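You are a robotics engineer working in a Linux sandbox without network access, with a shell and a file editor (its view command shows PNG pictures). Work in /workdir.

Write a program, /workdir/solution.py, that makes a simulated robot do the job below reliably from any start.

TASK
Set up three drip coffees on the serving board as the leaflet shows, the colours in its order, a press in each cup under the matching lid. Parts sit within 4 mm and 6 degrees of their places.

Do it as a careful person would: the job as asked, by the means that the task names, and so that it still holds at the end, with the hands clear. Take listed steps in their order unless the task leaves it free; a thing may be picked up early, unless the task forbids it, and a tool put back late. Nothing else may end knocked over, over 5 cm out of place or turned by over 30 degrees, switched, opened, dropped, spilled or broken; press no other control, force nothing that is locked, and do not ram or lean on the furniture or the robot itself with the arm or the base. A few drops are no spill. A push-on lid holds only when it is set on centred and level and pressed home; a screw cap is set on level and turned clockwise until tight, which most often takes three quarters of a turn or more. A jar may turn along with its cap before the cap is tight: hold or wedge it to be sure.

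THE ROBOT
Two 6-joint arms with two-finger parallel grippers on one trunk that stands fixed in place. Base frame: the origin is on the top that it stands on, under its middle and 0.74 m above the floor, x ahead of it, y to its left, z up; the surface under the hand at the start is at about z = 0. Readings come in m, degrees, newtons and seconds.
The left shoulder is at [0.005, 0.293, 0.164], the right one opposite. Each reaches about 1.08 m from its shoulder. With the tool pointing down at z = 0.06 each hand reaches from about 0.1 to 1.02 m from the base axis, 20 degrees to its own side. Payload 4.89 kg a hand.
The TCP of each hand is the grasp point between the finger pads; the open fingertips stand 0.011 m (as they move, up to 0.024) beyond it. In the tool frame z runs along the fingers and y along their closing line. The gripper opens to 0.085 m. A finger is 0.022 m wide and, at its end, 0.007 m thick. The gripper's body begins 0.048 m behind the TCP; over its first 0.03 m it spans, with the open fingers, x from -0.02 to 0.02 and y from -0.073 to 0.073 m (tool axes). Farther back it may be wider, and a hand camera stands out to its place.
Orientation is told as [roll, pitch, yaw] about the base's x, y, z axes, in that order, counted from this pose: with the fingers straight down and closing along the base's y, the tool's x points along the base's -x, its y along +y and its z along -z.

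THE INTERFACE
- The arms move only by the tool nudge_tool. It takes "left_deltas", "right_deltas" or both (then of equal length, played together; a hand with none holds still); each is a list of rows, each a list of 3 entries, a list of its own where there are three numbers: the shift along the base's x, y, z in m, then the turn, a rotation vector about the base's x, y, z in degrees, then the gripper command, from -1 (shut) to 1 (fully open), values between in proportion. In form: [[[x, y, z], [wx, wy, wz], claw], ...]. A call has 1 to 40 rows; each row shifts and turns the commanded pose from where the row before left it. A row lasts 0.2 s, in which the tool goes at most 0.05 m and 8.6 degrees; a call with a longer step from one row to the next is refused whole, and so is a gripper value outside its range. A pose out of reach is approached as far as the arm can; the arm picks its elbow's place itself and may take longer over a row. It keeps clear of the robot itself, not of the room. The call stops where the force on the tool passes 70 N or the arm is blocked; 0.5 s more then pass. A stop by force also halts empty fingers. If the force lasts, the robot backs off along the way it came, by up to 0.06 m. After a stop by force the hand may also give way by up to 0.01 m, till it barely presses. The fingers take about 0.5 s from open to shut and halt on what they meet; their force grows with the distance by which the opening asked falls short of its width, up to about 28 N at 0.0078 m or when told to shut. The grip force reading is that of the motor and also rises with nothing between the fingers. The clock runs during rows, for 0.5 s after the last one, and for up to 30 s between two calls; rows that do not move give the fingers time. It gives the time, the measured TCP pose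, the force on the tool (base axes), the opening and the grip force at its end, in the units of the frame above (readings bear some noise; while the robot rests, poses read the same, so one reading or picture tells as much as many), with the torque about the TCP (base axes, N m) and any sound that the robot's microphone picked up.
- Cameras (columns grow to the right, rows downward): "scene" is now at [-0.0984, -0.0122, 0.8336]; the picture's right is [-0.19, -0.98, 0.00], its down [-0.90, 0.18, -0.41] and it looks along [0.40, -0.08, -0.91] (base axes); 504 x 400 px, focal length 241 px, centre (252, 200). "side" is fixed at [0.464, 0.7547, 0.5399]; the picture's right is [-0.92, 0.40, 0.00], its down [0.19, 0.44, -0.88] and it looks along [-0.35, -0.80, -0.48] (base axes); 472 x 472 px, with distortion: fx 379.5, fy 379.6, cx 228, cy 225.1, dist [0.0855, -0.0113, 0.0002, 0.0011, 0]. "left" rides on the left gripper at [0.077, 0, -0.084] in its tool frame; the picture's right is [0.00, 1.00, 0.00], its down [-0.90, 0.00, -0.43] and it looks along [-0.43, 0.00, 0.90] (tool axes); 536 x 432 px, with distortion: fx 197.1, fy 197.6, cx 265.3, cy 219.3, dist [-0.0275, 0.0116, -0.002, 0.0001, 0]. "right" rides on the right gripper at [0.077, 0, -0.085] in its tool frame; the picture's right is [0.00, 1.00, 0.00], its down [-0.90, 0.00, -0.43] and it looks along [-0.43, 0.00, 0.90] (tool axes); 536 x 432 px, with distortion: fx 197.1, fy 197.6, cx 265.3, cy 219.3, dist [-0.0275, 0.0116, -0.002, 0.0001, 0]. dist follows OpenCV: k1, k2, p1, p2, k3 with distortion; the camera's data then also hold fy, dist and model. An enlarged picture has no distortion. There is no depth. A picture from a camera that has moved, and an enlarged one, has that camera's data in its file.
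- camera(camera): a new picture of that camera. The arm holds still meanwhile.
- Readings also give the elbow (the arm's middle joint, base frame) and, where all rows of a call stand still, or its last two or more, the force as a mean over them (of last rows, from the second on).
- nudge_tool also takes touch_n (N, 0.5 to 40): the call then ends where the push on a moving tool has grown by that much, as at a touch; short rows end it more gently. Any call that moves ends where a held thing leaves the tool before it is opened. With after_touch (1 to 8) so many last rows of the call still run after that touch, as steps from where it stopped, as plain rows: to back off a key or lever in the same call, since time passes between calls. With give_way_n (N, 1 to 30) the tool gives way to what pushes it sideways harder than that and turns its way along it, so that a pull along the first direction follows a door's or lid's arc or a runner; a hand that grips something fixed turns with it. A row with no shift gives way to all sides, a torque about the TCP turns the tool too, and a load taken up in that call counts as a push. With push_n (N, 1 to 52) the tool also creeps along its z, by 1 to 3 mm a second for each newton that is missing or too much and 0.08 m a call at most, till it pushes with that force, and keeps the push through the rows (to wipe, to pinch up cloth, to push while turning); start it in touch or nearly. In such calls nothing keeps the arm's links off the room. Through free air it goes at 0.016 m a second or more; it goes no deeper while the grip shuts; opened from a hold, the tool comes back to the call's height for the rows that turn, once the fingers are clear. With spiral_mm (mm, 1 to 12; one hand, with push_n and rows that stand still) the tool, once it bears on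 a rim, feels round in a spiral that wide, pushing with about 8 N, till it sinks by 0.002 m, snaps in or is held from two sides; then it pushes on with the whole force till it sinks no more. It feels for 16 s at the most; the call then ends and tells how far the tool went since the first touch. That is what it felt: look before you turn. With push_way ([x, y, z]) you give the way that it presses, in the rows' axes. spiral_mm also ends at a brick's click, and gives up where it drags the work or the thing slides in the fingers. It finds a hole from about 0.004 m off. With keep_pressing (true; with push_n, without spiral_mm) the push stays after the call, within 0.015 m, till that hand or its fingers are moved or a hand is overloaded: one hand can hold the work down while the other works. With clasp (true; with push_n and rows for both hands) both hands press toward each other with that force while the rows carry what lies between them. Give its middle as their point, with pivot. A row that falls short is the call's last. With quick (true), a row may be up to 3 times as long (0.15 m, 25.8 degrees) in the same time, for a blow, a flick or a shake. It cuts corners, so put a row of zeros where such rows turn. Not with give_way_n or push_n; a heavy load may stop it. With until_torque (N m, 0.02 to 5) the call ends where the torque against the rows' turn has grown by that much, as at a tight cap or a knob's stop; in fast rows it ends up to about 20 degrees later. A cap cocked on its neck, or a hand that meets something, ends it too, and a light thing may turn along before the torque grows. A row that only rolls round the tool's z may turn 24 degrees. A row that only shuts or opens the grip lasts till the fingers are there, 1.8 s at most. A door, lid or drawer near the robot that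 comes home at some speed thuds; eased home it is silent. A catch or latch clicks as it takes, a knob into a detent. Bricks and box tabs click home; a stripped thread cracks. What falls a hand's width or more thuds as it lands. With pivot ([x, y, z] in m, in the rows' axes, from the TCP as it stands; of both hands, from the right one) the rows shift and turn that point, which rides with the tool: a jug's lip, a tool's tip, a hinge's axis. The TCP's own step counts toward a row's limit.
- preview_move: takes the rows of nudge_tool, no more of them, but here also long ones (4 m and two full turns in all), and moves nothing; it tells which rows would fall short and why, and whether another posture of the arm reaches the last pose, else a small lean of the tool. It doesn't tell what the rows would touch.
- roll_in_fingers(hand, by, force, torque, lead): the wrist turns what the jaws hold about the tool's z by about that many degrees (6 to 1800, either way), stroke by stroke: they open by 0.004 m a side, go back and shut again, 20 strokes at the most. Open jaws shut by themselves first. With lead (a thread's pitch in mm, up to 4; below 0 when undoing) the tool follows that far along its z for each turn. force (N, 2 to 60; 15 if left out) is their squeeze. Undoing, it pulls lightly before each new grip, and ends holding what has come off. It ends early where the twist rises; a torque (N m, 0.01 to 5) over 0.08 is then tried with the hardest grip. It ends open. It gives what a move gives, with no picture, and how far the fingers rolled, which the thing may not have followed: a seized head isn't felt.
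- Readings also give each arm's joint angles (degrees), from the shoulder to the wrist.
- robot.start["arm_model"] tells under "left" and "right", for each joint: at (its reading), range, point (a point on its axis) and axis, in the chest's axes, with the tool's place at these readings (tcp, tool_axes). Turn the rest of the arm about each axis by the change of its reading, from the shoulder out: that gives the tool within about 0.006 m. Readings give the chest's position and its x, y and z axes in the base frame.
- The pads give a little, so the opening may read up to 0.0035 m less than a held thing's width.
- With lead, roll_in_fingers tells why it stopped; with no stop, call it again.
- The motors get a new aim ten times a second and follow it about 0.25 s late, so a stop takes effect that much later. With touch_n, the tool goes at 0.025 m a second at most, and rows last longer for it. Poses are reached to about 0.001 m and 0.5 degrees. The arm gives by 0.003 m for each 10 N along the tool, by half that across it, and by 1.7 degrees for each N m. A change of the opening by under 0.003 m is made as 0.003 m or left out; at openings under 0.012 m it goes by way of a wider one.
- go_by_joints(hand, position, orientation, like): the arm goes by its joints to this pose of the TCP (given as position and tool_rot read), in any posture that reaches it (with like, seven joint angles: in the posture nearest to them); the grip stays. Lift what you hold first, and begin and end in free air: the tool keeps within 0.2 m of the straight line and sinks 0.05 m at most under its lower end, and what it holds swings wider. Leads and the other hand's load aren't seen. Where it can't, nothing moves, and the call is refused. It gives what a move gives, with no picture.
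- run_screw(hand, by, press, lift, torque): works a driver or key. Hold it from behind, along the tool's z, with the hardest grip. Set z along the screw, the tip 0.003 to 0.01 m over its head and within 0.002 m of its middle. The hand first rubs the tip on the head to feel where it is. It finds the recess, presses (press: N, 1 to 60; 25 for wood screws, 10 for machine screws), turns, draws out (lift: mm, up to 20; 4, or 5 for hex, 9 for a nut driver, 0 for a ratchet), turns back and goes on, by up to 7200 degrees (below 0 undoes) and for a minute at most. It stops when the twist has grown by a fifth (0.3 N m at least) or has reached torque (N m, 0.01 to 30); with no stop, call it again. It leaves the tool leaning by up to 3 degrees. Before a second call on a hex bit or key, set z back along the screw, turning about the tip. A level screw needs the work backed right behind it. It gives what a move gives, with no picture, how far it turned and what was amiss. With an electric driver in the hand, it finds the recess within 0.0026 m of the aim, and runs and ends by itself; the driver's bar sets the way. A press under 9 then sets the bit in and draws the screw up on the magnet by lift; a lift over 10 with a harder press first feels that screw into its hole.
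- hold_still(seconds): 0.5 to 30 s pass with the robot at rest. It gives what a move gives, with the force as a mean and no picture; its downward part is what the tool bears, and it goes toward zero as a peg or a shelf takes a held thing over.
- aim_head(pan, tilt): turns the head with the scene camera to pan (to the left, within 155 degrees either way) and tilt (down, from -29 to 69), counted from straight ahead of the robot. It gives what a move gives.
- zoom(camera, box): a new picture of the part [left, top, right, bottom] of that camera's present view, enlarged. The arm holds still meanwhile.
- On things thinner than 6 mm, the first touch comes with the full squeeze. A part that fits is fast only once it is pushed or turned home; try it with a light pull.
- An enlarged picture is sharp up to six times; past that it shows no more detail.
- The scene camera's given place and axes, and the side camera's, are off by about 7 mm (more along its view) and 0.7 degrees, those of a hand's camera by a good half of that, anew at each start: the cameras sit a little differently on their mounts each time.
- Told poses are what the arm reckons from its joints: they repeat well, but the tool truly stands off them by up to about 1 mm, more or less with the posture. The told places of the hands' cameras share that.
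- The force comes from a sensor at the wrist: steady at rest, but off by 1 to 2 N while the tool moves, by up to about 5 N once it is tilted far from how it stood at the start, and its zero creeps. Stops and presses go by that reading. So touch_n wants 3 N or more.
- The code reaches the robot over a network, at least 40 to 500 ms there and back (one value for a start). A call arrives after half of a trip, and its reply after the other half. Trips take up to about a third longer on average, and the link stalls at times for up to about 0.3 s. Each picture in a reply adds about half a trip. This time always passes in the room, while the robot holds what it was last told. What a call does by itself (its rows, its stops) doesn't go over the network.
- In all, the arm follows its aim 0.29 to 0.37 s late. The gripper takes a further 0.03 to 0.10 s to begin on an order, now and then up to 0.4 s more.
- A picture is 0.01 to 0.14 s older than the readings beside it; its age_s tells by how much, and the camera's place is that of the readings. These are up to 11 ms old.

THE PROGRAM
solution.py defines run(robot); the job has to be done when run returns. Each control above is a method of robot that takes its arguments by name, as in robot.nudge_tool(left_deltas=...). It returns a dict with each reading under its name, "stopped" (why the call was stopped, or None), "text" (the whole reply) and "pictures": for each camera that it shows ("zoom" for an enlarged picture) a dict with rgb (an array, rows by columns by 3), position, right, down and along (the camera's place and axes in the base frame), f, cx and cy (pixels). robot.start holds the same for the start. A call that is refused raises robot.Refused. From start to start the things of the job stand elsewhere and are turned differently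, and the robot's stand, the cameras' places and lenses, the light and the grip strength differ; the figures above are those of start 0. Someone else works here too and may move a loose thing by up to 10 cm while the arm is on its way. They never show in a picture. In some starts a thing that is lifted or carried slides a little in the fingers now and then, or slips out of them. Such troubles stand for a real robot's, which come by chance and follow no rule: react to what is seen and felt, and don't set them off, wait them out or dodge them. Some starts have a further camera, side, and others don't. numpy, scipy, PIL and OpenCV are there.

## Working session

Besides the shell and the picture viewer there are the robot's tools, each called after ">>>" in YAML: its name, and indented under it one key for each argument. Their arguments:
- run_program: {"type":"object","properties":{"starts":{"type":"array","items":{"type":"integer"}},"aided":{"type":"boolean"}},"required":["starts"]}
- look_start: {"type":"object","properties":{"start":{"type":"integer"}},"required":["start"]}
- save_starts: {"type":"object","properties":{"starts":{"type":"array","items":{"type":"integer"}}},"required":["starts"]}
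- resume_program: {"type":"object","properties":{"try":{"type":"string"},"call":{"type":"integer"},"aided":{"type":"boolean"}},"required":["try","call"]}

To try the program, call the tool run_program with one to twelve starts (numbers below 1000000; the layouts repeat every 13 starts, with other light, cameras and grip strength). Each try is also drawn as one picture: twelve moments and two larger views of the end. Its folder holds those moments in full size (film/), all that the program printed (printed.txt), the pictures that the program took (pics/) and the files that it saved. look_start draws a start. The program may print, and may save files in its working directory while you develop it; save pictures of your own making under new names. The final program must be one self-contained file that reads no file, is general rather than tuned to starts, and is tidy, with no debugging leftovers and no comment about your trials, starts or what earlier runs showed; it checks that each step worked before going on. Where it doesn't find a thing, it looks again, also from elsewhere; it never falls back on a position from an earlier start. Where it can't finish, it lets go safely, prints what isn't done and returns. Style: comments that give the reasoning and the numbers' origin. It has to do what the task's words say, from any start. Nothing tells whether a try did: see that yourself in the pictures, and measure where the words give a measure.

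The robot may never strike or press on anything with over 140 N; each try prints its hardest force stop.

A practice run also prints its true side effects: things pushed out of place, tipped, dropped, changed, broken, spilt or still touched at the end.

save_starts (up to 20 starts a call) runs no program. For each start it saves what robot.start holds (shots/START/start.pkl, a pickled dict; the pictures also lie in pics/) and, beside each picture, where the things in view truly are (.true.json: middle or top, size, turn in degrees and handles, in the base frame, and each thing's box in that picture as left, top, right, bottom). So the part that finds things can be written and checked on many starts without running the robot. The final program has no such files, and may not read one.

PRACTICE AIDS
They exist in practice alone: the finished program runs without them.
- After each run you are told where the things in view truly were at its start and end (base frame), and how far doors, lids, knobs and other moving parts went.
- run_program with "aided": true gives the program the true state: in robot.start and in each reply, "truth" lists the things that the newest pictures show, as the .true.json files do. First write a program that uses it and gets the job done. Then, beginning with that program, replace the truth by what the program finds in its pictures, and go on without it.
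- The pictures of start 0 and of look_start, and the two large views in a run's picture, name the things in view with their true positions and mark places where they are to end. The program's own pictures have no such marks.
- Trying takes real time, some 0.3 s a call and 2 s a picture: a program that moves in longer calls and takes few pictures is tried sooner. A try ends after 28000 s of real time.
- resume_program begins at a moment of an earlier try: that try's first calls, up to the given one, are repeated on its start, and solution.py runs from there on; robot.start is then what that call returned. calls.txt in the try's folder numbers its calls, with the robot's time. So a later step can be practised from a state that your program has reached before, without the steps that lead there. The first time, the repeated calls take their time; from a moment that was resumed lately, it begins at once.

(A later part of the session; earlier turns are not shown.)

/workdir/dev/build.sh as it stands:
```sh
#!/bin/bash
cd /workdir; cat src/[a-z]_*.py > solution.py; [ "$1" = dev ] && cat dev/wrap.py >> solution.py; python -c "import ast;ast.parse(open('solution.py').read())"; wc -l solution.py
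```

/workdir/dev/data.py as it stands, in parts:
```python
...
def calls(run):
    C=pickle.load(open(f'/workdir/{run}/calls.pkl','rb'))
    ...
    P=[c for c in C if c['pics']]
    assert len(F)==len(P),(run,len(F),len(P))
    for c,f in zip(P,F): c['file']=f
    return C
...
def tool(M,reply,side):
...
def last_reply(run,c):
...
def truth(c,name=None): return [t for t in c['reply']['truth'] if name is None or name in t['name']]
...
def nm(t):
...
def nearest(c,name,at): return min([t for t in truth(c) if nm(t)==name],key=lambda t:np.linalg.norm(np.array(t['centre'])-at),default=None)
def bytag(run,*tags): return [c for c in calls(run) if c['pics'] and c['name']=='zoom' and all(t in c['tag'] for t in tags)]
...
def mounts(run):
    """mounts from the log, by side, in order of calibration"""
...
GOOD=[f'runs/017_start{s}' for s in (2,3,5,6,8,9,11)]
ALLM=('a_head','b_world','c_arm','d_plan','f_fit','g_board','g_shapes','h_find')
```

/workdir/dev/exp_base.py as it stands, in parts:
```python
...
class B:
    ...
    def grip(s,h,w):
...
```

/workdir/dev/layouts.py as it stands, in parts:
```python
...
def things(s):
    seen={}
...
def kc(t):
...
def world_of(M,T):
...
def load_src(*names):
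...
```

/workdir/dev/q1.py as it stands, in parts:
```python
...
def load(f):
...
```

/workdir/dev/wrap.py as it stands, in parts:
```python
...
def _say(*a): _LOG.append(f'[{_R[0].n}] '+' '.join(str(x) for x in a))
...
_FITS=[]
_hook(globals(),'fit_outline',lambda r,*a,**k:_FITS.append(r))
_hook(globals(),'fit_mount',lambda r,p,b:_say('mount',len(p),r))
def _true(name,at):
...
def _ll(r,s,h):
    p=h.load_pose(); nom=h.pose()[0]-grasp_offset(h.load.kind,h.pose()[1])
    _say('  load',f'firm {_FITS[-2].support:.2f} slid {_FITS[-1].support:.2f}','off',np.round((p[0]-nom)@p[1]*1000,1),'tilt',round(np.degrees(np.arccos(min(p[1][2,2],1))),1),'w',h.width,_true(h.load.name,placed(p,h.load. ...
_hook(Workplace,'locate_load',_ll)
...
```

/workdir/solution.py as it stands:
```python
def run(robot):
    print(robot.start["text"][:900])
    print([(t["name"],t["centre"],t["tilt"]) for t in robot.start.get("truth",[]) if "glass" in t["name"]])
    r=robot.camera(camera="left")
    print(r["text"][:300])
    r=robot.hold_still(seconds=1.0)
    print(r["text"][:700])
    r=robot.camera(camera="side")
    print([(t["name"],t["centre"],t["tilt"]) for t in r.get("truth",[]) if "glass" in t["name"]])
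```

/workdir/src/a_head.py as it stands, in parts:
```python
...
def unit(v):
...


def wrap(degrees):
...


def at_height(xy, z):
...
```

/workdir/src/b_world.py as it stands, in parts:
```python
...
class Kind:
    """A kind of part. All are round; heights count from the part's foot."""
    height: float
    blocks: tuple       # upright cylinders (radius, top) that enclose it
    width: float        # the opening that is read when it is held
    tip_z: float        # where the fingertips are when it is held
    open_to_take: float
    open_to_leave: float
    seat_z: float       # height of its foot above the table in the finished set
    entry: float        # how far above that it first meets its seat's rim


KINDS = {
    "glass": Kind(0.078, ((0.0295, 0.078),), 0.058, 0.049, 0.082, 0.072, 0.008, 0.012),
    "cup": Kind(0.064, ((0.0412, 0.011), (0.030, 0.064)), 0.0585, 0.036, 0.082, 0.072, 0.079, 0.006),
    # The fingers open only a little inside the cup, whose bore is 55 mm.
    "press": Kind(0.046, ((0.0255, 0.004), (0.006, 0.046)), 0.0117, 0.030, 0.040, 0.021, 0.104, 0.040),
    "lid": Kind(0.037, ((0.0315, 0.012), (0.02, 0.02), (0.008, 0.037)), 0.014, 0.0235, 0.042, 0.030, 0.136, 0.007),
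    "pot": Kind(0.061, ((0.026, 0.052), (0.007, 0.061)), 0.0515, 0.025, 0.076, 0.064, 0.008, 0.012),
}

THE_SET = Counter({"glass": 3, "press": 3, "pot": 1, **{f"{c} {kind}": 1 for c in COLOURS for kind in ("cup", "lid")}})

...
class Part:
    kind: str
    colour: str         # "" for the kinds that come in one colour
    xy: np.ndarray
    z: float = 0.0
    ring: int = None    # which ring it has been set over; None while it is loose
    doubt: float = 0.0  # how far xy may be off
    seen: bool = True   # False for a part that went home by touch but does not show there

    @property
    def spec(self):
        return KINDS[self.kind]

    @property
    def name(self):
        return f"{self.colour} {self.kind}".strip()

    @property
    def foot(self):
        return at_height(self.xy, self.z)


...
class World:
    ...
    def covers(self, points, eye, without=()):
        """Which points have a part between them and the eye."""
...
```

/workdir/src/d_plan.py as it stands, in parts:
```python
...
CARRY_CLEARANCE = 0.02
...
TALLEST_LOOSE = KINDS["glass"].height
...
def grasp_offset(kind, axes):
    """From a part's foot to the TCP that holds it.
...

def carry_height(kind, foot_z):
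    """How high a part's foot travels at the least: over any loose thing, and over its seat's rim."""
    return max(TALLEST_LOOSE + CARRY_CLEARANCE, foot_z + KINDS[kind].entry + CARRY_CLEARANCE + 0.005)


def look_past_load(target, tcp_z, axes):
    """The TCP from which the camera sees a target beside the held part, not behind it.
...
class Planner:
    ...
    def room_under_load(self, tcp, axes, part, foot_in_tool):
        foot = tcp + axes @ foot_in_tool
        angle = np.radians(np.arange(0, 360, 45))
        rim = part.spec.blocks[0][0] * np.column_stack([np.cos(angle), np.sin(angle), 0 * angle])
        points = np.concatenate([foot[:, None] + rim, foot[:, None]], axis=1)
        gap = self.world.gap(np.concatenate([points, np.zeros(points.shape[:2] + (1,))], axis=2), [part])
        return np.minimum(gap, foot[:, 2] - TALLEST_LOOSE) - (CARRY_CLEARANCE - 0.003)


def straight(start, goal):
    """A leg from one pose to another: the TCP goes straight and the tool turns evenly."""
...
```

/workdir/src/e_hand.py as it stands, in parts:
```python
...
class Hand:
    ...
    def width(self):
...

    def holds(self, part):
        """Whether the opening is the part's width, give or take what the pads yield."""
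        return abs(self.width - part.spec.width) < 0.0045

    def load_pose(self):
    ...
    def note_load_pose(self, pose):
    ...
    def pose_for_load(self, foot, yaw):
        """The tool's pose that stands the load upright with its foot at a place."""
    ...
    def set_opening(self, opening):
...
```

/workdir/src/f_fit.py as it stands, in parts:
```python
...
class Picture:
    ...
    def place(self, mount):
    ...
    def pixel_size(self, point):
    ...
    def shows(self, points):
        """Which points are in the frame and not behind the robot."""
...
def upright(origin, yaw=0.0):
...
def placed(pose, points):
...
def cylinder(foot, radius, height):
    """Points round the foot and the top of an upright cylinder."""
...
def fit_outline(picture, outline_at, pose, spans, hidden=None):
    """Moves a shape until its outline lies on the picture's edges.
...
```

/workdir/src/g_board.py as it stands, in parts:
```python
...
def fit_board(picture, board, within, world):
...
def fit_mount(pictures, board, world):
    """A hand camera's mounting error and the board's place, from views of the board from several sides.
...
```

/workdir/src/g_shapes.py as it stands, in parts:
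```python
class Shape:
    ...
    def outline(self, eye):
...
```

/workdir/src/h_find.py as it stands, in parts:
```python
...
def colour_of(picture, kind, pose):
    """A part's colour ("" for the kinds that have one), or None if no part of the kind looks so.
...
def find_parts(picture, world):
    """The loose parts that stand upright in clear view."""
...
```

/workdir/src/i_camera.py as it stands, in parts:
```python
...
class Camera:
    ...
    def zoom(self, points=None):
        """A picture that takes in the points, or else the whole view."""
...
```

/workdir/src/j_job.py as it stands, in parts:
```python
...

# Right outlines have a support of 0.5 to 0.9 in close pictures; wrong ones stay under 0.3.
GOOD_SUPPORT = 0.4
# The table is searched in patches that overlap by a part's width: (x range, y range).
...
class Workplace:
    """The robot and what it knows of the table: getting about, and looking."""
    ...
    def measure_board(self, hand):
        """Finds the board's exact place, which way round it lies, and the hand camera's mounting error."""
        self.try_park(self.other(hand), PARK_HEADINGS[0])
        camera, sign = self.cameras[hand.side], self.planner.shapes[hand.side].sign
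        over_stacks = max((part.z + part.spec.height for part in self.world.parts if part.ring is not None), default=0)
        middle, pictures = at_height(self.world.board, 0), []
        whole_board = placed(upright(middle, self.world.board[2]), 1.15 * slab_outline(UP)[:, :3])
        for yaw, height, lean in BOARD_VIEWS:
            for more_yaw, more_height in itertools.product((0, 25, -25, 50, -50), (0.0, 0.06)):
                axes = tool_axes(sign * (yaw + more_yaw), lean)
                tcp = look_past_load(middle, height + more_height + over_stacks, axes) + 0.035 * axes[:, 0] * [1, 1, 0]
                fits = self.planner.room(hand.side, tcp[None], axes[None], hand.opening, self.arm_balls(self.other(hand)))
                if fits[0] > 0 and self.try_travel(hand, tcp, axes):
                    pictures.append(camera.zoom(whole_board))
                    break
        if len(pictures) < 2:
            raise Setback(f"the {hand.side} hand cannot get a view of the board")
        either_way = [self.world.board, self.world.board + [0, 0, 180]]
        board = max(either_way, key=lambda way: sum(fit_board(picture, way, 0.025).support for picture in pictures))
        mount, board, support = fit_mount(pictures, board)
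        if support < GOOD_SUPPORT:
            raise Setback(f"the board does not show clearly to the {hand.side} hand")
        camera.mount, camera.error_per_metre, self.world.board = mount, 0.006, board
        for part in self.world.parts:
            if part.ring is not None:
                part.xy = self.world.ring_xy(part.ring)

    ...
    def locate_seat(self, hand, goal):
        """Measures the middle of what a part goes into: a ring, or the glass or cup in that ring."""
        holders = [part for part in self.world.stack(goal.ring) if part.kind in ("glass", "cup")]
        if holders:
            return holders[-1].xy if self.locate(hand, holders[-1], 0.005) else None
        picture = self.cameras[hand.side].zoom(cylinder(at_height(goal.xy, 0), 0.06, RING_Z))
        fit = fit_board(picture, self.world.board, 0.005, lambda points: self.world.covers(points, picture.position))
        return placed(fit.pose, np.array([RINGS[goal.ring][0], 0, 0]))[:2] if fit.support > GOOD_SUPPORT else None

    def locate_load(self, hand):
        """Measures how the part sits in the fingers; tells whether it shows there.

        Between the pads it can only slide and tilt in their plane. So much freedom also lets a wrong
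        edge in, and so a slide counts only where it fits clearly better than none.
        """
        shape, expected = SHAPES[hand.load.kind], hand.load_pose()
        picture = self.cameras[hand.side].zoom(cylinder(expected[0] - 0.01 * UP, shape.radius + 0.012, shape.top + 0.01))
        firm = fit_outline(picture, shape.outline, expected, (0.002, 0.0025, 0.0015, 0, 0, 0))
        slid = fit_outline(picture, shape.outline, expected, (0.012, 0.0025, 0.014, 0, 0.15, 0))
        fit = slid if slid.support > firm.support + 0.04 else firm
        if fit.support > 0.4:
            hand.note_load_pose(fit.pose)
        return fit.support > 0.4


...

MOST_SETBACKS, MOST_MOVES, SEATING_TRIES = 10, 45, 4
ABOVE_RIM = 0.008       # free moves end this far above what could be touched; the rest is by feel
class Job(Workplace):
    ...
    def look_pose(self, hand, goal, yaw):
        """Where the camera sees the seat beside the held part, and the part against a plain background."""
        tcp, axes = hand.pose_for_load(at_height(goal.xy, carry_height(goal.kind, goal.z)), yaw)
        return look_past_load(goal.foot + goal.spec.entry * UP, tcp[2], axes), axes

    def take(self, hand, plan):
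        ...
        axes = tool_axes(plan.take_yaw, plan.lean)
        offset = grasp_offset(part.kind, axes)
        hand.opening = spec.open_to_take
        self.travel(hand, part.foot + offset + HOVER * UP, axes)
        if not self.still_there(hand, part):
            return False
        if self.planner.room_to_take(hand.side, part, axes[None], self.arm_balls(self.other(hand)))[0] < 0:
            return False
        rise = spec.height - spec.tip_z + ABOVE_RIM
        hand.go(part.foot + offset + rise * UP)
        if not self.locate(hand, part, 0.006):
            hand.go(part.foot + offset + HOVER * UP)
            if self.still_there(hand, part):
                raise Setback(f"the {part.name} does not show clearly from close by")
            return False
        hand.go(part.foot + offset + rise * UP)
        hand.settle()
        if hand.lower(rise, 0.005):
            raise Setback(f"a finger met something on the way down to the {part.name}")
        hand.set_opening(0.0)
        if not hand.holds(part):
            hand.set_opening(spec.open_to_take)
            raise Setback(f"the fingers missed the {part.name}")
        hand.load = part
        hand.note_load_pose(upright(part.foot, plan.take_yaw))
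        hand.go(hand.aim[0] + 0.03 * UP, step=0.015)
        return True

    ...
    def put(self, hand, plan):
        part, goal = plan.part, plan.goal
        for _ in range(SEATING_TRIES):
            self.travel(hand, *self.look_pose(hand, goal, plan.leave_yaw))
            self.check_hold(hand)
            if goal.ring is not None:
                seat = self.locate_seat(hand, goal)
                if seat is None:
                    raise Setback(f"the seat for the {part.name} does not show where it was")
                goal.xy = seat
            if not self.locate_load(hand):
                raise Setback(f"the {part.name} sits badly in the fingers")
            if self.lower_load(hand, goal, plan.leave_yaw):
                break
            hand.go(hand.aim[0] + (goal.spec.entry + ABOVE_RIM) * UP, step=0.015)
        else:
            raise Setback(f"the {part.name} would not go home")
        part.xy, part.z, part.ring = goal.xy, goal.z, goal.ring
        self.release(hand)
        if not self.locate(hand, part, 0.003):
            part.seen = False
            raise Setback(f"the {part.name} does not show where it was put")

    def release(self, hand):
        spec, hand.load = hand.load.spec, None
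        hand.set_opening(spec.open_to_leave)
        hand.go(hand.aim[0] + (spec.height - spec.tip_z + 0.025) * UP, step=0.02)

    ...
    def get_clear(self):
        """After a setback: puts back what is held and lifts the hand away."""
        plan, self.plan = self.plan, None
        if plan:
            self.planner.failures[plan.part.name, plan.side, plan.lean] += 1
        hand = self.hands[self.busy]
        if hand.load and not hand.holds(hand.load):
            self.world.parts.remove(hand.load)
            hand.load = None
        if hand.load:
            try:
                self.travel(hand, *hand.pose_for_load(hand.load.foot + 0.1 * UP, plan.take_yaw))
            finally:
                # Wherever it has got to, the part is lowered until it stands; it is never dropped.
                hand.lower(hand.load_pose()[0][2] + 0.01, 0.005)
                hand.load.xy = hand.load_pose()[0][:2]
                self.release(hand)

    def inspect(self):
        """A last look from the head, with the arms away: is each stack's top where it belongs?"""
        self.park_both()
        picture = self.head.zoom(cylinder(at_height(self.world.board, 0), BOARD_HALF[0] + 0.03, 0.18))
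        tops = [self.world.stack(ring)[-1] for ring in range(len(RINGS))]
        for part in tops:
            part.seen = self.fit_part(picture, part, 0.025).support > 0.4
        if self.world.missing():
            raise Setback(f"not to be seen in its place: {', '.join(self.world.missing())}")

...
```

```bash
cd /workdir && python - <<'E'
def sub(p,a,b,n=1):
    s=open(p).read(); assert s.count(a)>=1,(p,a); open(p,'w').write(s.replace(a,b) if n==0 else s.replace(a,b,n))
sub('src/b_world.py','''    entry: float        # how far above that it first meets its seat's rim

''','''    entry: float        # how far above that it first meets its seat's rim

    @property
    def depth(self):
        """How far the fingers reach down it, and so how far it can slide before it is out."""
        return self.height - self.tip_z

    @property
    def open_to_hold(self):
        """The squeeze is full at 8 mm under the width. Jaws told to shut would shove a part that slips."""
        return self.width - 0.012 if self.width > 0.024 else 0.0

''')
sub('src/d_plan.py','''    return max(TALLEST_LOOSE + CARRY_CLEARANCE, foot_z + KINDS[kind].entry + CARRY_CLEARANCE + 0.005)''',
'''    return max(TALLEST_LOOSE, foot_z + KINDS[kind].entry) + load_clearance(kind) + 0.003''')
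sub('src/d_plan.py','''def carry_height(''','''def load_clearance(kind):
    """The gap under a carried part; it allows for the part sliding down in the fingers."""
    return max(CARRY_CLEARANCE, KINDS[kind].depth)


def carry_height(''')
sub('src/d_plan.py','''        return np.minimum(gap, foot[:, 2] - TALLEST_LOOSE) - (CARRY_CLEARANCE - 0.003)''',
'''        return np.minimum(gap, foot[:, 2] - TALLEST_LOOSE) - load_clearance(part.kind)''')
sub('src/e_hand.py','''    def holds(self, part):''','''    @property
    def empty(self):
        """Whether the fingers have reached the opening that they were asked for."""
        return self.width < self.opening + 0.002

    def holds(self, part):''')
j='src/j_job.py'
sub(j,'''        either_way = [self.world.board, self.world.board + [0, 0, 180]]
        board = max(either_way, key=lambda way: sum(fit_board(picture, way, 0.025).support for picture in pictures))
        mount, board, support = fit_mount(pictures, board)
        if support < GOOD_SUPPORT:
''','''        # The right way round has a support of 0.8 to 0.9, the wrong one of 0.4 to 0.65.
        fits = []
        for half_turn in (0, 180):
            for picture in pictures:
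                picture.place(np.zeros(6))
            fits.append(fit_mount(pictures, self.world.board + [0, 0, half_turn], self.world))
        mount, board, support = max(fits, key=lambda fit: fit[2])
        if support < 0.6:
''')
sub(j,'''fit_board(picture, self.world.board, 0.005, lambda points: self.world.covers(points, picture.position))''','''fit_board(picture, self.world.board, 0.005, self.world)''')
sub(j,'''        shape, expected = SHAPES[hand.load.kind], hand.load_pose()
        picture = self.cameras[hand.side].zoom(cylinder(expected[0] - 0.01 * UP, shape.radius + 0.012, shape.top + 0.01))
        firm = fit_outline(picture, shape.outline, expected, (0.002, 0.0025, 0.0015, 0, 0, 0))
        slid = fit_outline(picture, shape.outline, expected, (0.012, 0.0025, 0.014, 0, 0.15, 0))
        fit = slid if slid.support > firm.support + 0.04 else firm
        if fit.support > 0.4:
            hand.note_load_pose(fit.pose)
        return fit.support > 0.4
''','''        shape, depth, (foot, axes) = SHAPES[hand.load.kind], hand.load.spec.depth, hand.load_pose()
        picture = self.cameras[hand.side].zoom(cylinder(foot - depth * UP, shape.radius + 0.012, shape.top + depth))
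        firm = fit_outline(picture, shape.outline, (foot, axes), (0.002, 0.0025, 0.0015, 0, 0, 0))
        slid = max((fit_outline(picture, shape.outline, (foot - share * depth * UP, axes), (0.012, 0.0025, 0.008, 0, 0.15, 0))
                    for share in (0.2, 0.7)), key=lambda fit: fit.support)
        fit = slid if slid.support > firm.support + 0.04 else firm
        if fit.support > GOOD_SUPPORT:
            hand.note_load_pose(fit.pose)
        return fit.support > GOOD_SUPPORT
''')
sub(j,'''        """Where the camera sees the seat beside the held part, and the part against a plain background."""
        tcp, axes = hand.pose_for_load(at_height(goal.xy, carry_height(goal.kind, goal.z)), yaw)
        return look_past_load(goal.foot + goal.spec.entry * UP, tcp[2], axes), axes
''','''        """Where the camera sees the seat beside the held part, and from where the part can go straight over it."""
        for height in carry_height(goal.kind, goal.z) + np.arange(0.0, 0.13, 0.01):
            over, axes = hand.pose_for_load(at_height(goal.xy, height), yaw)
            look = look_past_load(goal.foot + goal.spec.entry * UP, over[2], axes), axes
            if self.planner.room_under_load(*straight(look, (over, axes)), hand.load, hand.grip[0]).min() >= 0:
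                break
        return look
''')
sub(j,'''        rise = spec.height - spec.tip_z + ABOVE_RIM''','''        rise = spec.depth + ABOVE_RIM''')
sub(j,'''(spec.height - spec.tip_z + 0.025)''','''(spec.depth + 0.025)''')
sub(j,'''        hand.set_opening(0.0)
''','''        hand.set_opening(spec.open_to_hold)
''')
sub(j,'''                if seat is None:
''','''                if seat is None:
                    self.board_measured = False
''')
sub(j,'''        if hand.load and not hand.holds(hand.load):
''','''        if hand.load and hand.empty:
''')
sub(j,'SEATING_TRIES = 10, 45, 4','SEATING_TRIES = 10, 45, 3')
sub(j,'''0.025).support > 0.4''','''0.025).support > GOOD_SUPPORT''')
sub('dev/wrap.py',"lambda r,p,b:_say('mount'","lambda r,p,b,w:_say('mount'")
sub('dev/wrap.py',"f'firm {_FITS[-2].support:.2f} slid {_FITS[-1].support:.2f}'","f'firm {_FITS[-3].support:.2f} slid {_FITS[-2].support:.2f} {_FITS[-1].support:.2f}'")
E
grep -n "room_under_load" -A7 src/d_plan.py | tail -9; cat dev/t_find.py | head -50
```

```text
189-
190:    def room_under_load(self, tcp, axes, part, foot_in_tool):
191-        foot = tcp + axes @ foot_in_tool
192-        angle = np.radians(np.arange(0, 360, 45))
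193-        rim = part.spec.blocks[0][0] * np.column_stack([np.cos(angle), np.sin(angle), 0 * angle])
194-        points = np.concatenate([foot[:, None] + rim, foot[:, None]], axis=1)
195-        gap = self.world.gap(np.concatenate([points, np.zeros(points.shape[:2] + (1,))], axis=2), [part])
196-        return np.minimum(gap, foot[:, 2] - TALLEST_LOOSE) - load_clearance(part.kind)
197-
import sys,time; sys.path.insert(0,'/workdir/dev')
from data import *
from layouts import things,world_of
from multiprocessing import Pool
cv2.setNumThreads(1); np.set_printoptions(precision=3,suppress=True,linewidth=200)
M=load_src('a_head','b_world','c_arm','d_plan','f_fit','g_board','g_shapes','h_find')
mounts=pickle.load(open('/workdir/dev/mounts.pkl','rb'))
def work(s):
    r=RUNS[s]; out=[]; C=tagged(r,'tile')+tagged(r,'calib')+tagged(r,'hover')+tagged(r,'near')[::2]; w0=world_of(M,things(s)); ok=0
    for c in C:
        P=picture(M,r,c,mounts.get(s,{})); tol=0.035 if P.cam=='scene' else 0.025; T=[t for t in truth(c) if kc(t)[0]]
        w=M.World([M.Part(*kc(t),foot(t)[:2],foot(t)[2],0) for t in T if foot(t)[2]>0.003],w0.board,w0.leaflet)
        allw=M.World([M.Part(*kc(t),foot(t)[:2],foot(t)[2]) for t in T])
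        F=M.find_parts(P,w)
        for p in F:
            t=nearest(c,p.name,M.at_height(p.xy,0))
            if t is None or np.linalg.norm(foot(t)[:2]-p.xy)>tol: out.append(f'FALSE {s} {c["n"]} {P.cam} {p.name} {p.xy} near '+nm(min(T,key=lambda t:np.linalg.norm(foot(t)[:2]-p.xy))))
            else: ok+=1
        for t,q in zip(T,allw.parts):
            if foot(t)[2]<0.003 and t['tilt']<3 and not any(p.name==nm(t) and np.linalg.norm(foot(t)[:2]-p.xy)<tol for p in F):
                o=M.SHAPES[kc(t)[0]].outline(P.position-foot(t))[:,:3]+foot(t)
                if (P.shows(o)&~allw.covers(o,P.position,[q])).mean()>0.9 and M.unit(P.position-foot(t))[2]>0.6:
                    f=M.fit_outline(P,M.SHAPES[q.kind].outline,M.upright(foot(t)),(tol,tol,0,0,0,0))
                    out.append(f'miss {s} {c["n"]} {P.cam} {nm(t)} px {P.pixel_size(foot(t))*1000:.1f} cos {M.unit(P.position-foot(t))[2]:.2f} sup {f.support:.2f} {M.colour_of(P,q.kind,f.pose)!r}')
    return out,ok
with Pool(2) as p: R=p.map(work,[s for s in RUNS if s!=6],1)
print(sum(r[1] for r in R)); print('\n'.join(sorted(sum([r[0] for r in R],[]))))
```

```bash
cd /workdir && cat > dev/t_find2.py <<'E'
import sys,time; sys.path.insert(0,'/workdir/dev')
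from data import *
from layouts import things,world_of
from multiprocessing import Pool
cv2.setNumThreads(1); np.set_printoptions(precision=3,suppress=True,linewidth=200)
M=load_src(*ALLM)
def work(r):
    s=int(r.split('start')[1]); out=[]; C=bytag(r,'look_for_parts')+bytag(r,'still_there'); w0=world_of(M,things(s%13)); ok=0; mo=mounts(r)
    for c in C:
        P=picture(M,r,c,mo); tol=0.035 if P.cam=='scene' else 0.025; T=[t for t in truth(c) if kc(t)[0]]
        w=M.World([M.Part(*kc(t),foot(t)[:2],foot(t)[2],0) for t in T if foot(t)[2]>0.003],w0.board,w0.leaflet)
        allw=M.World([M.Part(*kc(t),foot(t)[:2],foot(t)[2]) for t in T])
        F=M.find_parts(P,w)
        for p in F:
            t=nearest(c,p.name,M.at_height(p.xy,0))
            if t is None or np.linalg.norm(foot(t)[:2]-p.xy)>tol: out.append(f'FALSE {r} {c["n"]} {P.cam} {p.name} {p.xy} near '+nm(min(T,key=lambda t:np.linalg.norm(foot(t)[:2]-p.xy))))
            else: ok+=1
        for t,q in zip(T,allw.parts):
            if foot(t)[2]<0.003 and t['tilt']<3 and not any(p.name==nm(t) and np.linalg.norm(foot(t)[:2]-p.xy)<tol for p in F):
                o=M.SHAPES[kc(t)[0]].outline(P.position-foot(t))[:,:3]+foot(t)
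                if (P.shows(o)&~allw.covers(o,P.position,[q])).mean()>0.9 and M.unit(P.position-foot(t))[2]>0.6:
                    f=M.fit_outline(P,M.SHAPES[q.kind].outline,M.upright(foot(t)),(tol,tol,0,0,0,0))
                    out.append(f'miss {r} {c["n"]} {P.cam} {nm(t)} px {P.pixel_size(foot(t))*1000:.1f} cos {M.unit(P.position-foot(t))[2]:.2f} sup {f.support:.2f} {M.colour_of(P,q.kind,f.pose)!r}')
    return out,ok
with Pool(2) as p: R=p.map(work,sys.argv[1:] or GOOD,1)
print(sum(r[1] for r in R)); print('\n'.join(sorted(sum([r[0] for r in R],[]))))
E
cat > dev/t_held2.py <<'E'
import sys,time,types; sys.path.insert(0,'/workdir/dev')
from data import *
from multiprocessing import Pool
np.set_printoptions(precision=1,suppress=True,linewidth=200)
M=load_src(*ALLM,'e_hand','i_camera','j_job')
def one(r):
    out=[]; mo=mounts(r)
    for c in bytag(r,'locate_load'):
        cam=c['args']['camera']; P=picture(M,r,c,mo); t,a=tool(M,last_reply(r,c),cam)
        T=min([x for x in truth(c) if kc(x)[0]],key=lambda x:np.linalg.norm(np.array(x['centre'])-t)); kind=kc(T)[0]
        if T['tilt']>2: continue
        y=M.unit(a[:,1]*[1,1,0]); axes=np.column_stack([np.cross(y,M.UP),y,M.UP])
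        foot0=t-M.grasp_offset(kind,a); h=M.KINDS[kind].height; got=[]; sup=[]
        hand=types.SimpleNamespace(side=cam,load=M.Part(kind,'',None),load_pose=lambda:(foot0,axes),note_load_pose=got.append)
        me=types.SimpleNamespace(cameras={cam:types.SimpleNamespace(zoom=lambda p:P)})
        fo=M.fit_outline
        def g(*a,**k): f=fo(*a,**k); sup.append(round(float(f.support),2)); return f
        M.fit_outline=g; M.Workplace.locate_load(me,hand); M.fit_outline=fo
        if not got: out.append((r,c['n'],kind,sup,np.full(3,9.),0,T['tilt'])); continue
        pose=got[0]; cen=M.placed(pose,np.array([0,0,h/2]))
        out.append((r,c['n'],kind,sup,(cen-T['centre'])@axes*1000,np.degrees(np.arccos(min(1,pose[1][2,2]))),T['tilt']))
    return out
if __name__=='__main__':
    with Pool(2) as p: R=sum(p.map(one,sys.argv[1:] or GOOD+['runs/017_start1']),[])
    for k in M.KINDS:
        Q=[x for x in R if x[2]==k]; E=np.array([x[4] for x in Q])
        print(k,len(Q),'mean',E.mean(0),'sd',E.std(0),'support',np.round(100*np.percentile([max(x[3]) for x in Q],[0,25,50])))
        for x in Q:
            if np.abs(x[4]).max()>2 or abs(x[5]-x[6])>1.5: print('   ',*x)
E
export OMP_NUM_THREADS=1 OPENBLAS_NUM_THREADS=1; time python dev/t_held2.py; time python dev/t_find2.py
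```

```text
glass 24 mean [ 0.4  0.7 -0.2] sd [0.5 0.9 0.5] support [41. 52. 56.]
    runs/017_start1 80 glass [0.18, 0.51, 0.51] [0.3 2.1 0.3] 0.5668976476836064 1
cup 21 mean [ 0.9  0.4 -0.3] sd [0.5 0.9 0.3] support [82. 85. 87.]
    runs/017_start8 129 cup [0.82, 0.85, 0.85] [ 1.9  2.2 -0.3] 0.0 0
    runs/017_start8 152 cup [0.82, 0.83, 0.83] [1.2 2.  0.1] 0.0 0
press 25 mean [ 0.4  0.2 -0.3] sd [0.9 1.1 1.7] support [64. 70. 73.]
    runs/017_start2 220 press [0.68, 0.72, 0.72] [-0.1 -1.4 -5.9] 0.5310321832242223 0
    runs/017_start5 226 press [0.69, 0.76, 0.76] [ 0.   0.4 -5.6] 0.37118283944402536 1
    runs/017_start8 237 press [0.71, 0.76, 0.76] [-0.2  1.8 -2.5] 0.5055950373407214 0
    runs/017_start8 256 press [0.63, 0.64, 0.53] [1.5 2.1 0.4] 0.0 0
lid 21 mean [ 0.5  0.7 -0.5] sd [1.  1.4 0.3] support [66. 70. 74.]
    runs/017_start6 349 lid [0.68, 0.71, 0.73] [ 2.1 -0.3 -0.1] 0.5365816977188158 0
    runs/017_start9 280 lid [0.73, 0.76, 0.75] [ 0.2  2.7 -0. ] 0.0 0
    runs/017_start9 298 lid [0.73, 0.74, 0.73] [-0.4  2.9 -0.4] 0.0 0
    runs/017_start9 319 lid [0.75, 0.77, 0.77] [-1.2  2.6 -0.1] 0.0 0
    runs/017_start11 300 lid [0.66, 0.7, 0.68] [ 0.4  2.  -0.6] 0.0 0
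pot 8 mean [-0.3  0.9 -0.2] sd [0.9 1.  0.6] support [49. 62. 64.]
    runs/017_start6 392 pot [0.66, 0.69, 0.49] [-0.4  2.1 -0.4] 0.0 0
    runs/017_start11 338 pot [0.61, 0.65, 0.5] [-0.2  2.4 -0.1] 0.7847859257032832 0
537

real	0m6.139s
user	0m10.627s
sys	0m0.287s

real	1m12.373s
user	2m1.258s
sys	0m7.627s
```

```bash
cd /workdir && sed -i 's/firm.support + 0.04/firm.support + 0.08/; s/^GOOD_SUPPORT = 0.4/GOOD_SUPPORT = 0.35/; s/support of 0.5 to 0.9 in close/support of 0.4 (glass) to 0.9 in close/' src/j_job.py && dev/build.sh dev
```

```text
1703 solution.py
```

>>> run_program:
  starts: [0,1,4,7,10,12]
  aided: true

```text
start 0: the program ran to its end; ended at 547 s after 354 calls; force stops 0; side effects: none; picture: runs/019_start0/film.png
truly, at the start (base frame, m): serving board middle [0.267, -0.089, 0.01], turned -91.0 degrees; coffee glass middle [0.523, 0.252, 0.039], turned -136.0 degrees; gold phin cup middle [0.403, -0.036, 0.032], turned -134.0 degrees; phin press middle [0.413, -0.428, 0.023], turned -4.0 degrees; gold phin lid middle [0.243, -0.577, 0.019], turned 49.0 degrees; coffee glass middle [0.401, 0.18, 0.039], turned 109.0 degrees; black phin cup middle [0.156, 0.317, 0.032], turned -84.0 degrees; phin press middle [0.266, -0.446, 0.023], turned 77.0 degrees; black phin lid middle [0.087, -0.274, 0.019], turned 97.0 degrees; coffee glass middle [0.117, 0.086, 0.039], turned -10.0 degrees; red phin cup middle [0.087, -0.147, 0.032], turned 50.0 degrees; phin press middle [0.398, -0.628, 0.023], turned 58.0 degrees; red phin lid middle [0.411, -0.295, 0.019], turned -46.0 degrees; sugar pot middle [0.258, -0.354, 0.031], turned 126.0 degrees; leaflet middle [0.616, -0.167, 0.133], turned -90.0 degrees; burner ear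 middle [0.241, -1.126, 0.05], turned 90.0 degrees
truly, at the end (base frame, m): serving board middle [0.267, -0.089, 0.01], turned -91.0 degrees; coffee glass middle [0.266, -0.147, 0.047], turned -176.0 degrees; gold phin cup middle [0.27, 0.042, 0.111], turned -134.0 degrees; phin press middle [0.267, -0.146, 0.127], turned 45.0 degrees; gold phin lid middle [0.27, 0.043, 0.155], turned 168.0 degrees; coffee glass middle [0.269, 0.042, 0.047], turned 89.0 degrees; black phin cup middle [0.268, -0.053, 0.111], turned -94.0 degrees; phin press middle [0.27, 0.042, 0.127], turned 136.0 degrees; black phin lid middle [0.268, -0.052, 0.155], turned 7.0 degrees; coffee glass middle [0.268, -0.053, 0.047], turned 29.0 degrees; red phin cup middle [0.267, -0.147, 0.111], turned 60.0 degrees; phin press middle [0.268, -0.052, 0.127], turned 147.0 degrees; red phin lid middle [0.268, -0.146, 0.155], turned -16.0 degrees; sugar pot middle [0.266, -0.231, 0.039], turned 67.0 degrees
Setback: there is no free way for the left hand.
Done: three drip coffees and the sugar pot stand on the board.
real 623

start 1: the program ran to its end; ended at 797 s after 476 calls; force stops 0; side effects: none; picture: runs/019_start1/film.png
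truly, at the start (base frame, m): serving board middle [0.15, 0.077, 0.01], turned 94.0 degrees; coffee glass middle [0.298, 0.325, 0.039], turned -6.0 degrees; gold phin cup middle [0.416, 0.367, 0.032], turned 37.0 degrees; phin press middle [0.163, -0.344, 0.023], turned -100.0 degrees; gold phin lid middle [0.053, -0.189, 0.019], turned 90.0 degrees; coffee glass middle [0.189, 0.353, 0.039], turned 135.0 degrees; black phin cup middle [0.394, 0.523, 0.032], turned 0.0 degrees; phin press middle [0.309, -0.233, 0.023], turned -67.0 degrees; black phin lid middle [0.457, -0.175, 0.019], turned -53.0 degrees; coffee glass middle [0.26, 0.52, 0.039], turned 47.0 degrees; red phin cup middle [0.307, 0.175, 0.032], turned -151.0 degrees; phin press middle [0.388, -0.276, 0.023], turned 80.0 degrees; red phin lid middle [0.318, -0.43, 0.019], turned -10.0 degrees; sugar pot middle [0.306, -0.07, 0.031], turned -39.0 degrees; leaflet middle [0.62, 0.087, 0.133], turned -90.0 degrees
truly, at the end (base frame, m): serving board middle [0.15, 0.077, 0.01], turned 94.0 degrees; coffee glass middle [0.147, 0.135, 0.047], turned -55.0 degrees; gold phin cup middle [0.158, -0.052, 0.111], turned -44.0 degrees; phin press middle [0.148, 0.136, 0.127], turned -120.0 degrees; gold phin lid middle [0.158, -0.051, 0.155], turned 90.0 degrees; coffee glass middle [0.158, -0.051, 0.047], turned 148.0 degrees; black phin cup middle [0.152, 0.041, 0.111], turned -95.0 degrees; phin press middle [0.158, -0.051, 0.127], turned -67.0 degrees; black phin lid middle [0.152, 0.042, 0.155], turned -53.0 degrees; coffee glass middle [0.152, 0.041, 0.047], turned -42.0 degrees; red phin cup middle [0.146, 0.136, 0.111], turned -160.0 degrees; phin press middle [0.153, 0.041, 0.127], turned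 80.0 degrees; red phin lid middle [0.146, 0.135, 0.155], turned 80.0 degrees; sugar pot middle [0.31, -0.124, 0.031], turned -42.0 degrees; burner ear middle [0.241, -0.926, 0.05], turned 90.0 degrees; burner ear middle [0.239, -1.004, 0.05], turned -90.0 degrees
Setback: the left hand was stopped: stopped in row 6 (left hand): the held thing left the tool; the commanded pose is now the measured one.
Setback: there is no free way for the right hand.
Setback: there is no free way for the right hand.
Setback: there is no free way for the right hand.
Setback: there is no free way for the right hand.
Not done: pot.
real 976

start 4: the program ran to its end; ended at 669 s after 412 calls; force stops 0; side effects: none; picture: runs/019_start4/film.png
truly, at the start (base frame, m): serving board middle [0.15, 0.106, 0.01], turned 80.0 degrees; coffee glass middle [0.304, 0.306, 0.039], turned 106.0 degrees; gold phin cup middle [0.435, 0.27, 0.032], turned 83.0 degrees; phin press middle [0.45, -0.071, 0.023], turned 58.0 degrees; gold phin lid middle [0.37, -0.319, 0.019], turned 179.0 degrees; coffee glass middle [0.271, 0.465, 0.039], turned 179.0 degrees; black phin cup middle [0.396, 0.55, 0.032], turned 107.0 degrees; phin press middle [0.376, -0.16, 0.023], turned 131.0 degrees; black phin lid middle [0.162, -0.349, 0.019], turned -87.0 degrees; coffee glass middle [0.461, 0.375, 0.039], turned 73.0 degrees; red phin cup middle [0.425, 0.071, 0.032], turned -94.0 degrees; phin press middle [0.241, -0.151, 0.023], turned 79.0 degrees; red phin lid middle [0.197, -0.246, 0.019], turned -148.0 degrees; sugar pot middle [0.28, 0.162, 0.031], turned 108.0 degrees; leaflet middle [0.655, 0.057, 0.133], turned -93.0 degrees
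truly, at the end (base frame, m): serving board middle [0.15, 0.106, 0.01], turned 80.0 degrees; coffee glass middle [0.16, 0.164, 0.047], turned 66.0 degrees; gold phin cup middle [0.127, -0.02, 0.111], turned 33.0 degrees; phin press middle [0.16, 0.164, 0.127], turned 62.0 degrees; gold phin lid middle [0.128, -0.02, 0.155], turned 179.0 degrees; coffee glass middle [0.127, -0.021, 0.047], turned 88.0 degrees; black phin cup middle [0.143, 0.072, 0.111], turned 28.0 degrees; phin press middle [0.144, 0.072, 0.127], turned 131.0 degrees; black phin lid middle [0.143, 0.072, 0.155], turned -96.0 degrees; coffee glass middle [0.144, 0.071, 0.047], turned 13.0 degrees; red phin cup middle [0.16, 0.165, 0.111], turned -104.0 degrees; phin press middle [0.128, -0.02, 0.127], turned 78.0 degrees; red phin lid middle [0.16, 0.165, 0.155], turned 158.0 degrees; sugar pot middle [0.405, 0.077, 0.026], turned 55.0 degrees; burner ear middle [0.24, -0.926, 0.05], turned 90.0 degrees; burner ear middle [0.239, -1.004, 0.05], turned -90.0 degrees
Setback: there is no free way for the right hand.
Setback: there is no free way for the right hand.
Setback: there is no free way for the right hand.
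Setback: there is no free way for the right hand.
Setback: the right hand was stopped: stopped in row 6 (right hand): the held thing left the tool; the commanded pose is now the measured one.
Not done: pot.
real 808

start 7: the program ran to its end; ended at 526 s after 338 calls; force stops 0; side effects: none; picture: runs/019_start7/film.png
truly, at the start (base frame, m): serving board middle [0.2, 0.004, 0.01], turned 99.0 degrees; coffee glass middle [0.0, 0.164, 0.039], turned -37.0 degrees; gold phin cup middle [0.5, 0.138, 0.032], turned -87.0 degrees; phin press middle [0.326, -0.308, 0.023], turned 148.0 degrees; gold phin lid middle [0.19, -0.519, 0.019], turned 65.0 degrees; coffee glass middle [0.477, 0.4, 0.039], turned 51.0 degrees; black phin cup middle [0.304, 0.333, 0.032], turned -63.0 degrees; phin press middle [0.327, -0.467, 0.023], turned 132.0 degrees; black phin lid middle [0.049, -0.192, 0.019], turned -47.0 degrees; coffee glass middle [0.337, 0.191, 0.039], turned 132.0 degrees; red phin cup middle [0.48, -0.004, 0.032], turned 32.0 degrees; phin press middle [0.23, -0.34, 0.023], turned -10.0 degrees; red phin lid middle [0.362, -0.2, 0.019], turned -1.0 degrees; sugar pot middle [0.468, -0.242, 0.031], turned 46.0 degrees; leaflet middle [0.667, -0.076, 0.133], turned -90.0 degrees
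truly, at the end (base frame, m): serving board middle [0.2, 0.004, 0.01], turned 99.0 degrees; coffee glass middle [0.206, -0.031, 0.047], turned -24.0 degrees; gold phin cup middle [0.22, -0.124, 0.111], turned -127.0 degrees; phin press middle [0.22, -0.123, 0.127], turned 178.0 degrees; gold phin lid middle [0.22, -0.124, 0.155], turned 96.0 degrees; coffee glass middle [0.221, -0.124, 0.047], turned -18.0 degrees; black phin cup middle [0.206, -0.031, 0.111], turned -125.0 degrees; phin press middle [0.205, -0.031, 0.127], turned -139.0 degrees; black phin lid middle [0.207, -0.03, 0.155], turned -26.0 degrees; coffee glass middle [0.19, 0.061, 0.047], turned 113.0 degrees; red phin cup middle [0.19, 0.062, 0.111], turned 25.0 degrees; phin press middle [0.19, 0.062, 0.127], turned -10.0 degrees; red phin lid middle [0.19, 0.062, 0.155], turned -3.0 degrees; sugar pot middle [0.177, 0.145, 0.039], turned 86.0 degrees
Done: three drip coffees and the sugar pot stand on the board.
real 608

start 10: the program ran to its end; ended at 545 s after 316 calls; force stops 0; side effects: none; picture: runs/019_start10/film.png
truly, at the start (base frame, m): serving board middle [0.287, -0.025, 0.01], turned -99.0 degrees; coffee glass middle [0.202, 0.275, 0.039], turned -135.0 degrees; gold phin cup middle [0.143, 0.081, 0.032], turned 97.0 degrees; phin press middle [0.048, -0.104, 0.023], turned 118.0 degrees; gold phin lid middle [0.468, -0.06, 0.019], turned 107.0 degrees; coffee glass middle [0.222, 0.411, 0.039], turned 81.0 degrees; black phin cup middle [0.343, 0.264, 0.032], turned 44.0 degrees; phin press middle [0.421, -0.459, 0.023], turned 170.0 degrees; black phin lid middle [0.384, -0.305, 0.019], turned -39.0 degrees; coffee glass middle [0.486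, 0.395, 0.039], turned -57.0 degrees; red phin cup middle [0.44, 0.119, 0.032], turned -28.0 degrees; phin press middle [0.06, -0.266, 0.023], turned -33.0 degrees; red phin lid middle [0.197, -0.474, 0.019], turned 162.0 degrees; sugar pot middle [0.424, -0.177, 0.031], turned 153.0 degrees; leaflet middle [0.649, 0.021, 0.133], turned -93.0 degrees
truly, at the end (base frame, m): serving board middle [0.287, -0.025, 0.01], turned -99.0 degrees; coffee glass middle [0.278, -0.082, 0.047], turned -135.0 degrees; gold phin cup middle [0.306, 0.104, 0.111], turned 107.0 degrees; phin press middle [0.278, -0.082, 0.127], turned 98.0 degrees; gold phin lid middle [0.307, 0.104, 0.155], turned 107.0 degrees; coffee glass middle [0.291, 0.011, 0.047], turned 51.0 degrees; black phin cup middle [0.292, 0.012, 0.111], turned 14.0 degrees; phin press middle [0.292, 0.011, 0.127], turned -130.0 degrees; black phin lid middle [0.292, 0.013, 0.155], turned -39.0 degrees; coffee glass middle [0.306, 0.104, 0.047], turned -98.0 degrees; red phin cup middle [0.278, -0.081, 0.111], turned -48.0 degrees; phin press middle [0.307, 0.104, 0.127], turned -24.0 degrees; red phin lid middle [0.278, -0.082, 0.155], turned -178.0 degrees; sugar pot middle [0.265, -0.166, 0.039], turned 83.0 degrees
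Done: three drip coffees and the sugar pot stand on the board.
real 603

start 12: the program ran to its end; ended at 609 s after 326 calls; force stops 0; side effects: none; picture: runs/019_start12/film.png
truly, at the start (base frame, m): serving board middle [0.242, 0.101, 0.01], turned -91.0 degrees; coffee glass middle [0.109, 0.148, 0.039], turned 144.0 degrees; gold phin cup middle [0.409, 0.033, 0.032], turned 104.0 degrees; phin press middle [0.502, -0.017, 0.023], turned -99.0 degrees; gold phin lid middle [0.326, -0.22, 0.019], turned -82.0 degrees; coffee glass middle [0.294, 0.493, 0.039], turned 168.0 degrees; black phin cup middle [0.504, 0.47, 0.032], turned -63.0 degrees; phin press middle [0.149, -0.244, 0.023], turned -66.0 degrees; black phin lid middle [0.402, -0.089, 0.019], turned 91.0 degrees; coffee glass middle [0.287, 0.403, 0.039], turned -25.0 degrees; red phin cup middle [0.428, 0.183, 0.032], turned -157.0 degrees; phin press middle [0.223, -0.371, 0.023], turned -142.0 degrees; red phin lid middle [0.444, -0.377, 0.019], turned 62.0 degrees; sugar pot middle [0.41, -0.244, 0.031], turned -95.0 degrees; leaflet middle [0.657, 0.086, 0.133], turned -88.0 degrees
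truly, at the end (base frame, m): serving board middle [0.242, 0.101, 0.01], turned -91.0 degrees; coffee glass middle [0.243, 0.136, 0.047], turned 155.0 degrees; gold phin cup middle [0.242, 0.231, 0.111], turned 115.0 degrees; phin press middle [0.24, 0.042, 0.127], turned -99.0 degrees; gold phin lid middle [0.242, 0.232, 0.155], turned -84.0 degrees; coffee glass middle [0.241, 0.042, 0.047], turned 164.0 degrees; black phin cup middle [0.242, 0.136, 0.111], turned -113.0 degrees; phin press middle [0.241, 0.136, 0.127], turned -35.0 degrees; black phin lid middle [0.241, 0.136, 0.155], turned 111.0 degrees; coffee glass middle [0.243, 0.23, 0.047], turned -35.0 degrees; red phin cup middle [0.241, 0.042, 0.111], turned -175.0 degrees; phin press middle [0.243, 0.232, 0.127], turned 169.0 degrees; red phin lid middle [0.241, 0.042, 0.155], turned 122.0 degrees; sugar pot middle [0.242, -0.041, 0.039], turned -155.0 degrees; burner ear middle [0.24, -0.926, 0.05], turned 90.0 degrees; burner ear middle [0.239, -1.004, 0.05], turned -90.0 degrees
Done: three drip coffees and the sugar pot stand on the board.
real 672
```

```bash
cd /workdir && for s in 0 1 4; do echo "== $s"; grep -B3 -A0 SETBACK runs/019_start$s/log.txt | cut -c1-200 | head -24; done; python - <<'E'
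import sys; sys.path.insert(0,'dev')
from data import *
for run in ('runs/019_start1','runs/019_start4'):
  C=calls(run); n=[c['n'] for c in C if 'left the tool' in (c['reply'].get('stopped') or '')][0]
  for c in C:
    if n-3<=c['n']<=n+3 and c['name']=='nudge_tool':
        s=[k for k in c['args'] if 'deltas' in k][0][:-7]; r=c['reply']; p=np.array(r[s+'_position'])
        print(c['n'],c['tag'][:3],r['time_s'],r[s+'_position'],r[s+'_tool_rot'],r[s+'_grip_width'],r[s+'_finger_force'],r[s+'_contact_force'],r['stopped'])
        print('     ',[ (t['name'],t['centre'],t['tilt']) for t in r.get('truth',[]) if np.linalg.norm(np.array(t['centre'])[:2]-p[:2])<0.09 or 'pot' in t['name']])
E
```

```text
== 0
[278]   lowered True [ 0.1  0.3 -0.6] touch
[281]   fit gold lid sup 0.73 shift [0.3 0.4] true-me [-0.5 -1.1  0.5] tilt 0
[281] PLAN black lid [ 0.087  -0.2735] -> 1 [ 0.2678 -0.0518] left park 150.0 lean 0.0 -60.0 -50.0 2.1
[289] SETBACK there is no free way for the left hand
== 1
[121]   note ['gold cup', 'black cup'] missing {} extra {}
[123]   fit gold cup sup 0.77 shift [0.3 0.1] true-me [-1.1 -1.   0. ] tilt 0
[127]   !! nudge_tool stopped in row 6 (left hand): the held thing left the tool; the commanded pose is now the measured one
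[127] SETBACK the left hand was stopped: stopped in row 6 (left hand): the held thing left the tool; the commanded pose is now the measured one
--
[337]   note ['pot'] missing {} extra {}
[339]   fit pot sup 0.55 shift [-0.1  0.2] true-me [ 2.2 -0.3  0.5] tilt 0
[344]   take True 0.0508
[350] SETBACK there is no free way for the right hand
--
[373]   note ['pot'] missing {} extra {}
[375]   fit pot sup 0.80 shift [0.1 0.4] true-me [ 1.8 -0.5  0.5] tilt 0
[380]   take True 0.0505
[386] SETBACK there is no free way for the right hand
--
[416]   note ['pot'] missing {} extra {}
[418]   fit pot sup 0.52 shift [-0.2  0.2] true-me [2.5 0.2 0.5] tilt 0
[423]   take True 0.0512
[429] SETBACK there is no free way for the right hand
--
[452]   note ['pot'] missing {} extra {}
[454]   fit pot sup 0.84 shift [0.2 0.1] true-me [1.4 0.2 0.5] tilt 0
[461]   take True 0.0508
[467] SETBACK there is no free way for the right hand
== 4
[282]   note ['pot'] missing {} extra {}
[284]   fit pot sup 0.49 shift [-0.   0.3] true-me [-2.1 -0.1  0.5] tilt 0
[288]   take True 0.0505
[294] SETBACK there is no free way for the right hand
--
[317]   note ['pot'] missing {} extra {}
[319]   fit pot sup 0.71 shift [0.1 0.1] true-me [-2.  -0.2  0.5] tilt 0
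[326]   take True 0.0519
[332] SETBACK there is no free way for the right hand
--
[355]   note ['pot'] missing {} extra {}
[357]   fit pot sup 0.75 shift [0.3 0.5] true-me [-1.6 -0.2  0.5] tilt 0
[362]   take True 0.0519
[368] SETBACK there is no free way for the right hand
--
[391]   note ['pot'] missing {} extra {}
[393]   fit pot sup 0.50 shift [-0.  -0.2] true-me [-1.   0.   0.5] tilt 0
[397]   take True 0.0505
[403] SETBACK there is no free way for the right hand
[405]   !! nudge_tool stopped in row 6 (right hand): the held thing left the tool; the commanded pose is now the measured one
[405] SETBACK the right hand was stopped: stopped in row 6 (right hand): the held thing left the tool; the commanded pose is now the measured one
124 ('follow', 'go', 'take') 205.9 [0.4172, 0.368, 0.0915] [-0.1, -0.2, 9.7] 0.0828 0.1 [-0.2, -0.1, 0.9] None
      [('gold phin cup', [0.416, 0.367, 0.032], 0), ('sugar pot', [0.306, -0.07, 0.031], 0)]
125 ('lower', 'take', 'carry_out') 208.3 [0.4172, 0.3681, 0.0545] [-0.1, -0.2, 9.8] 0.0828 0.1 [-0.8, 0.0, 0.8] None
      [('gold phin cup', [0.416, 0.367, 0.032], 0), ('sugar pot', [0.306, -0.07, 0.031], 0)]
126 ('set_opening', 'take', 'carry_out') 209.5 [0.4172, 0.3681, 0.0548] [-0.1, -0.2, 9.8] 0.0595 22.6 [-0.7, -0.5, 1.6] None
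      [('gold phin cup', [0.416, 0.368, 0.032], 0), ('sugar pot', [0.306, -0.07, 0.031], 0)]
127 ('follow', 'go', 'take') 211.6 [0.4169, 0.3678, 0.0854] [-0.1, -0.2, 9.8] 0.0468 0.1 [0.1, 0.1, -0.1] stopped in row 6 (left hand): the held thing left the tool; the commanded pose is now the measured one
      [('gold phin cup', [0.414, 0.373, 0.032], 0), ('sugar pot', [0.306, -0.07, 0.031], 0)]
129 ('follow', 'try_travel', 'try_park') 216.8 [0.0262, 0.7472, 0.3597] [0.2, 0.0, 120.0] 0.0468 0.0 [0.0, 0.2, -0.1] None
      [('sugar pot', [0.306, -0.07, 0.031], 0)]
403 ('follow', 'try_travel', 'try_park') 643.6 [0.3869, 0.3976, 0.359] [-0.2, 0.8, 20.2] 0.0304 0.1 [-0.1, 0.1, -0.3] None
      [('sugar pot', [0.284, 0.16, 0.06], 0)]
405 ('follow', 'try_travel', 'travel') 647.1 [0.2843, 0.1612, 0.1633] [0.0, 0.0, 59.9] 0.0397 0.0 [1.0, 0.2, -0.9] stopped in row 6 (right hand): the held thing left the tool; the commanded pose is now the measured one
      [('sugar pot', [0.409, 0.073, 0.031], 73)]
406 ('lower', 'get_clear', 'run') 653.0 [0.2847, 0.1611, 0.0358] [0.0, 0.0, 59.9] 0.0397 0.1 [1.3, -0.2, -1.1] None
      [('sugar pot', [0.405, 0.077, 0.026], 90)]
407 ('set_opening', 'release', 'get_clear') 654.1 [0.2847, 0.161, 0.0358] [0.0, 0.0, 59.9] 0.0647 0.0 [1.1, -0.3, -0.8] None
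      [('sugar pot', [0.405, 0.077, 0.026], 90)]
408 ('follow', 'go', 'release') 656.2 [0.2842, 0.161, 0.0971] [0.0, 0.0, 59.9] 0.0647 0.0 [1.1, -0.2, -1.2] None
      [('sugar pot', [0.405, 0.077, 0.026], 90)]
```

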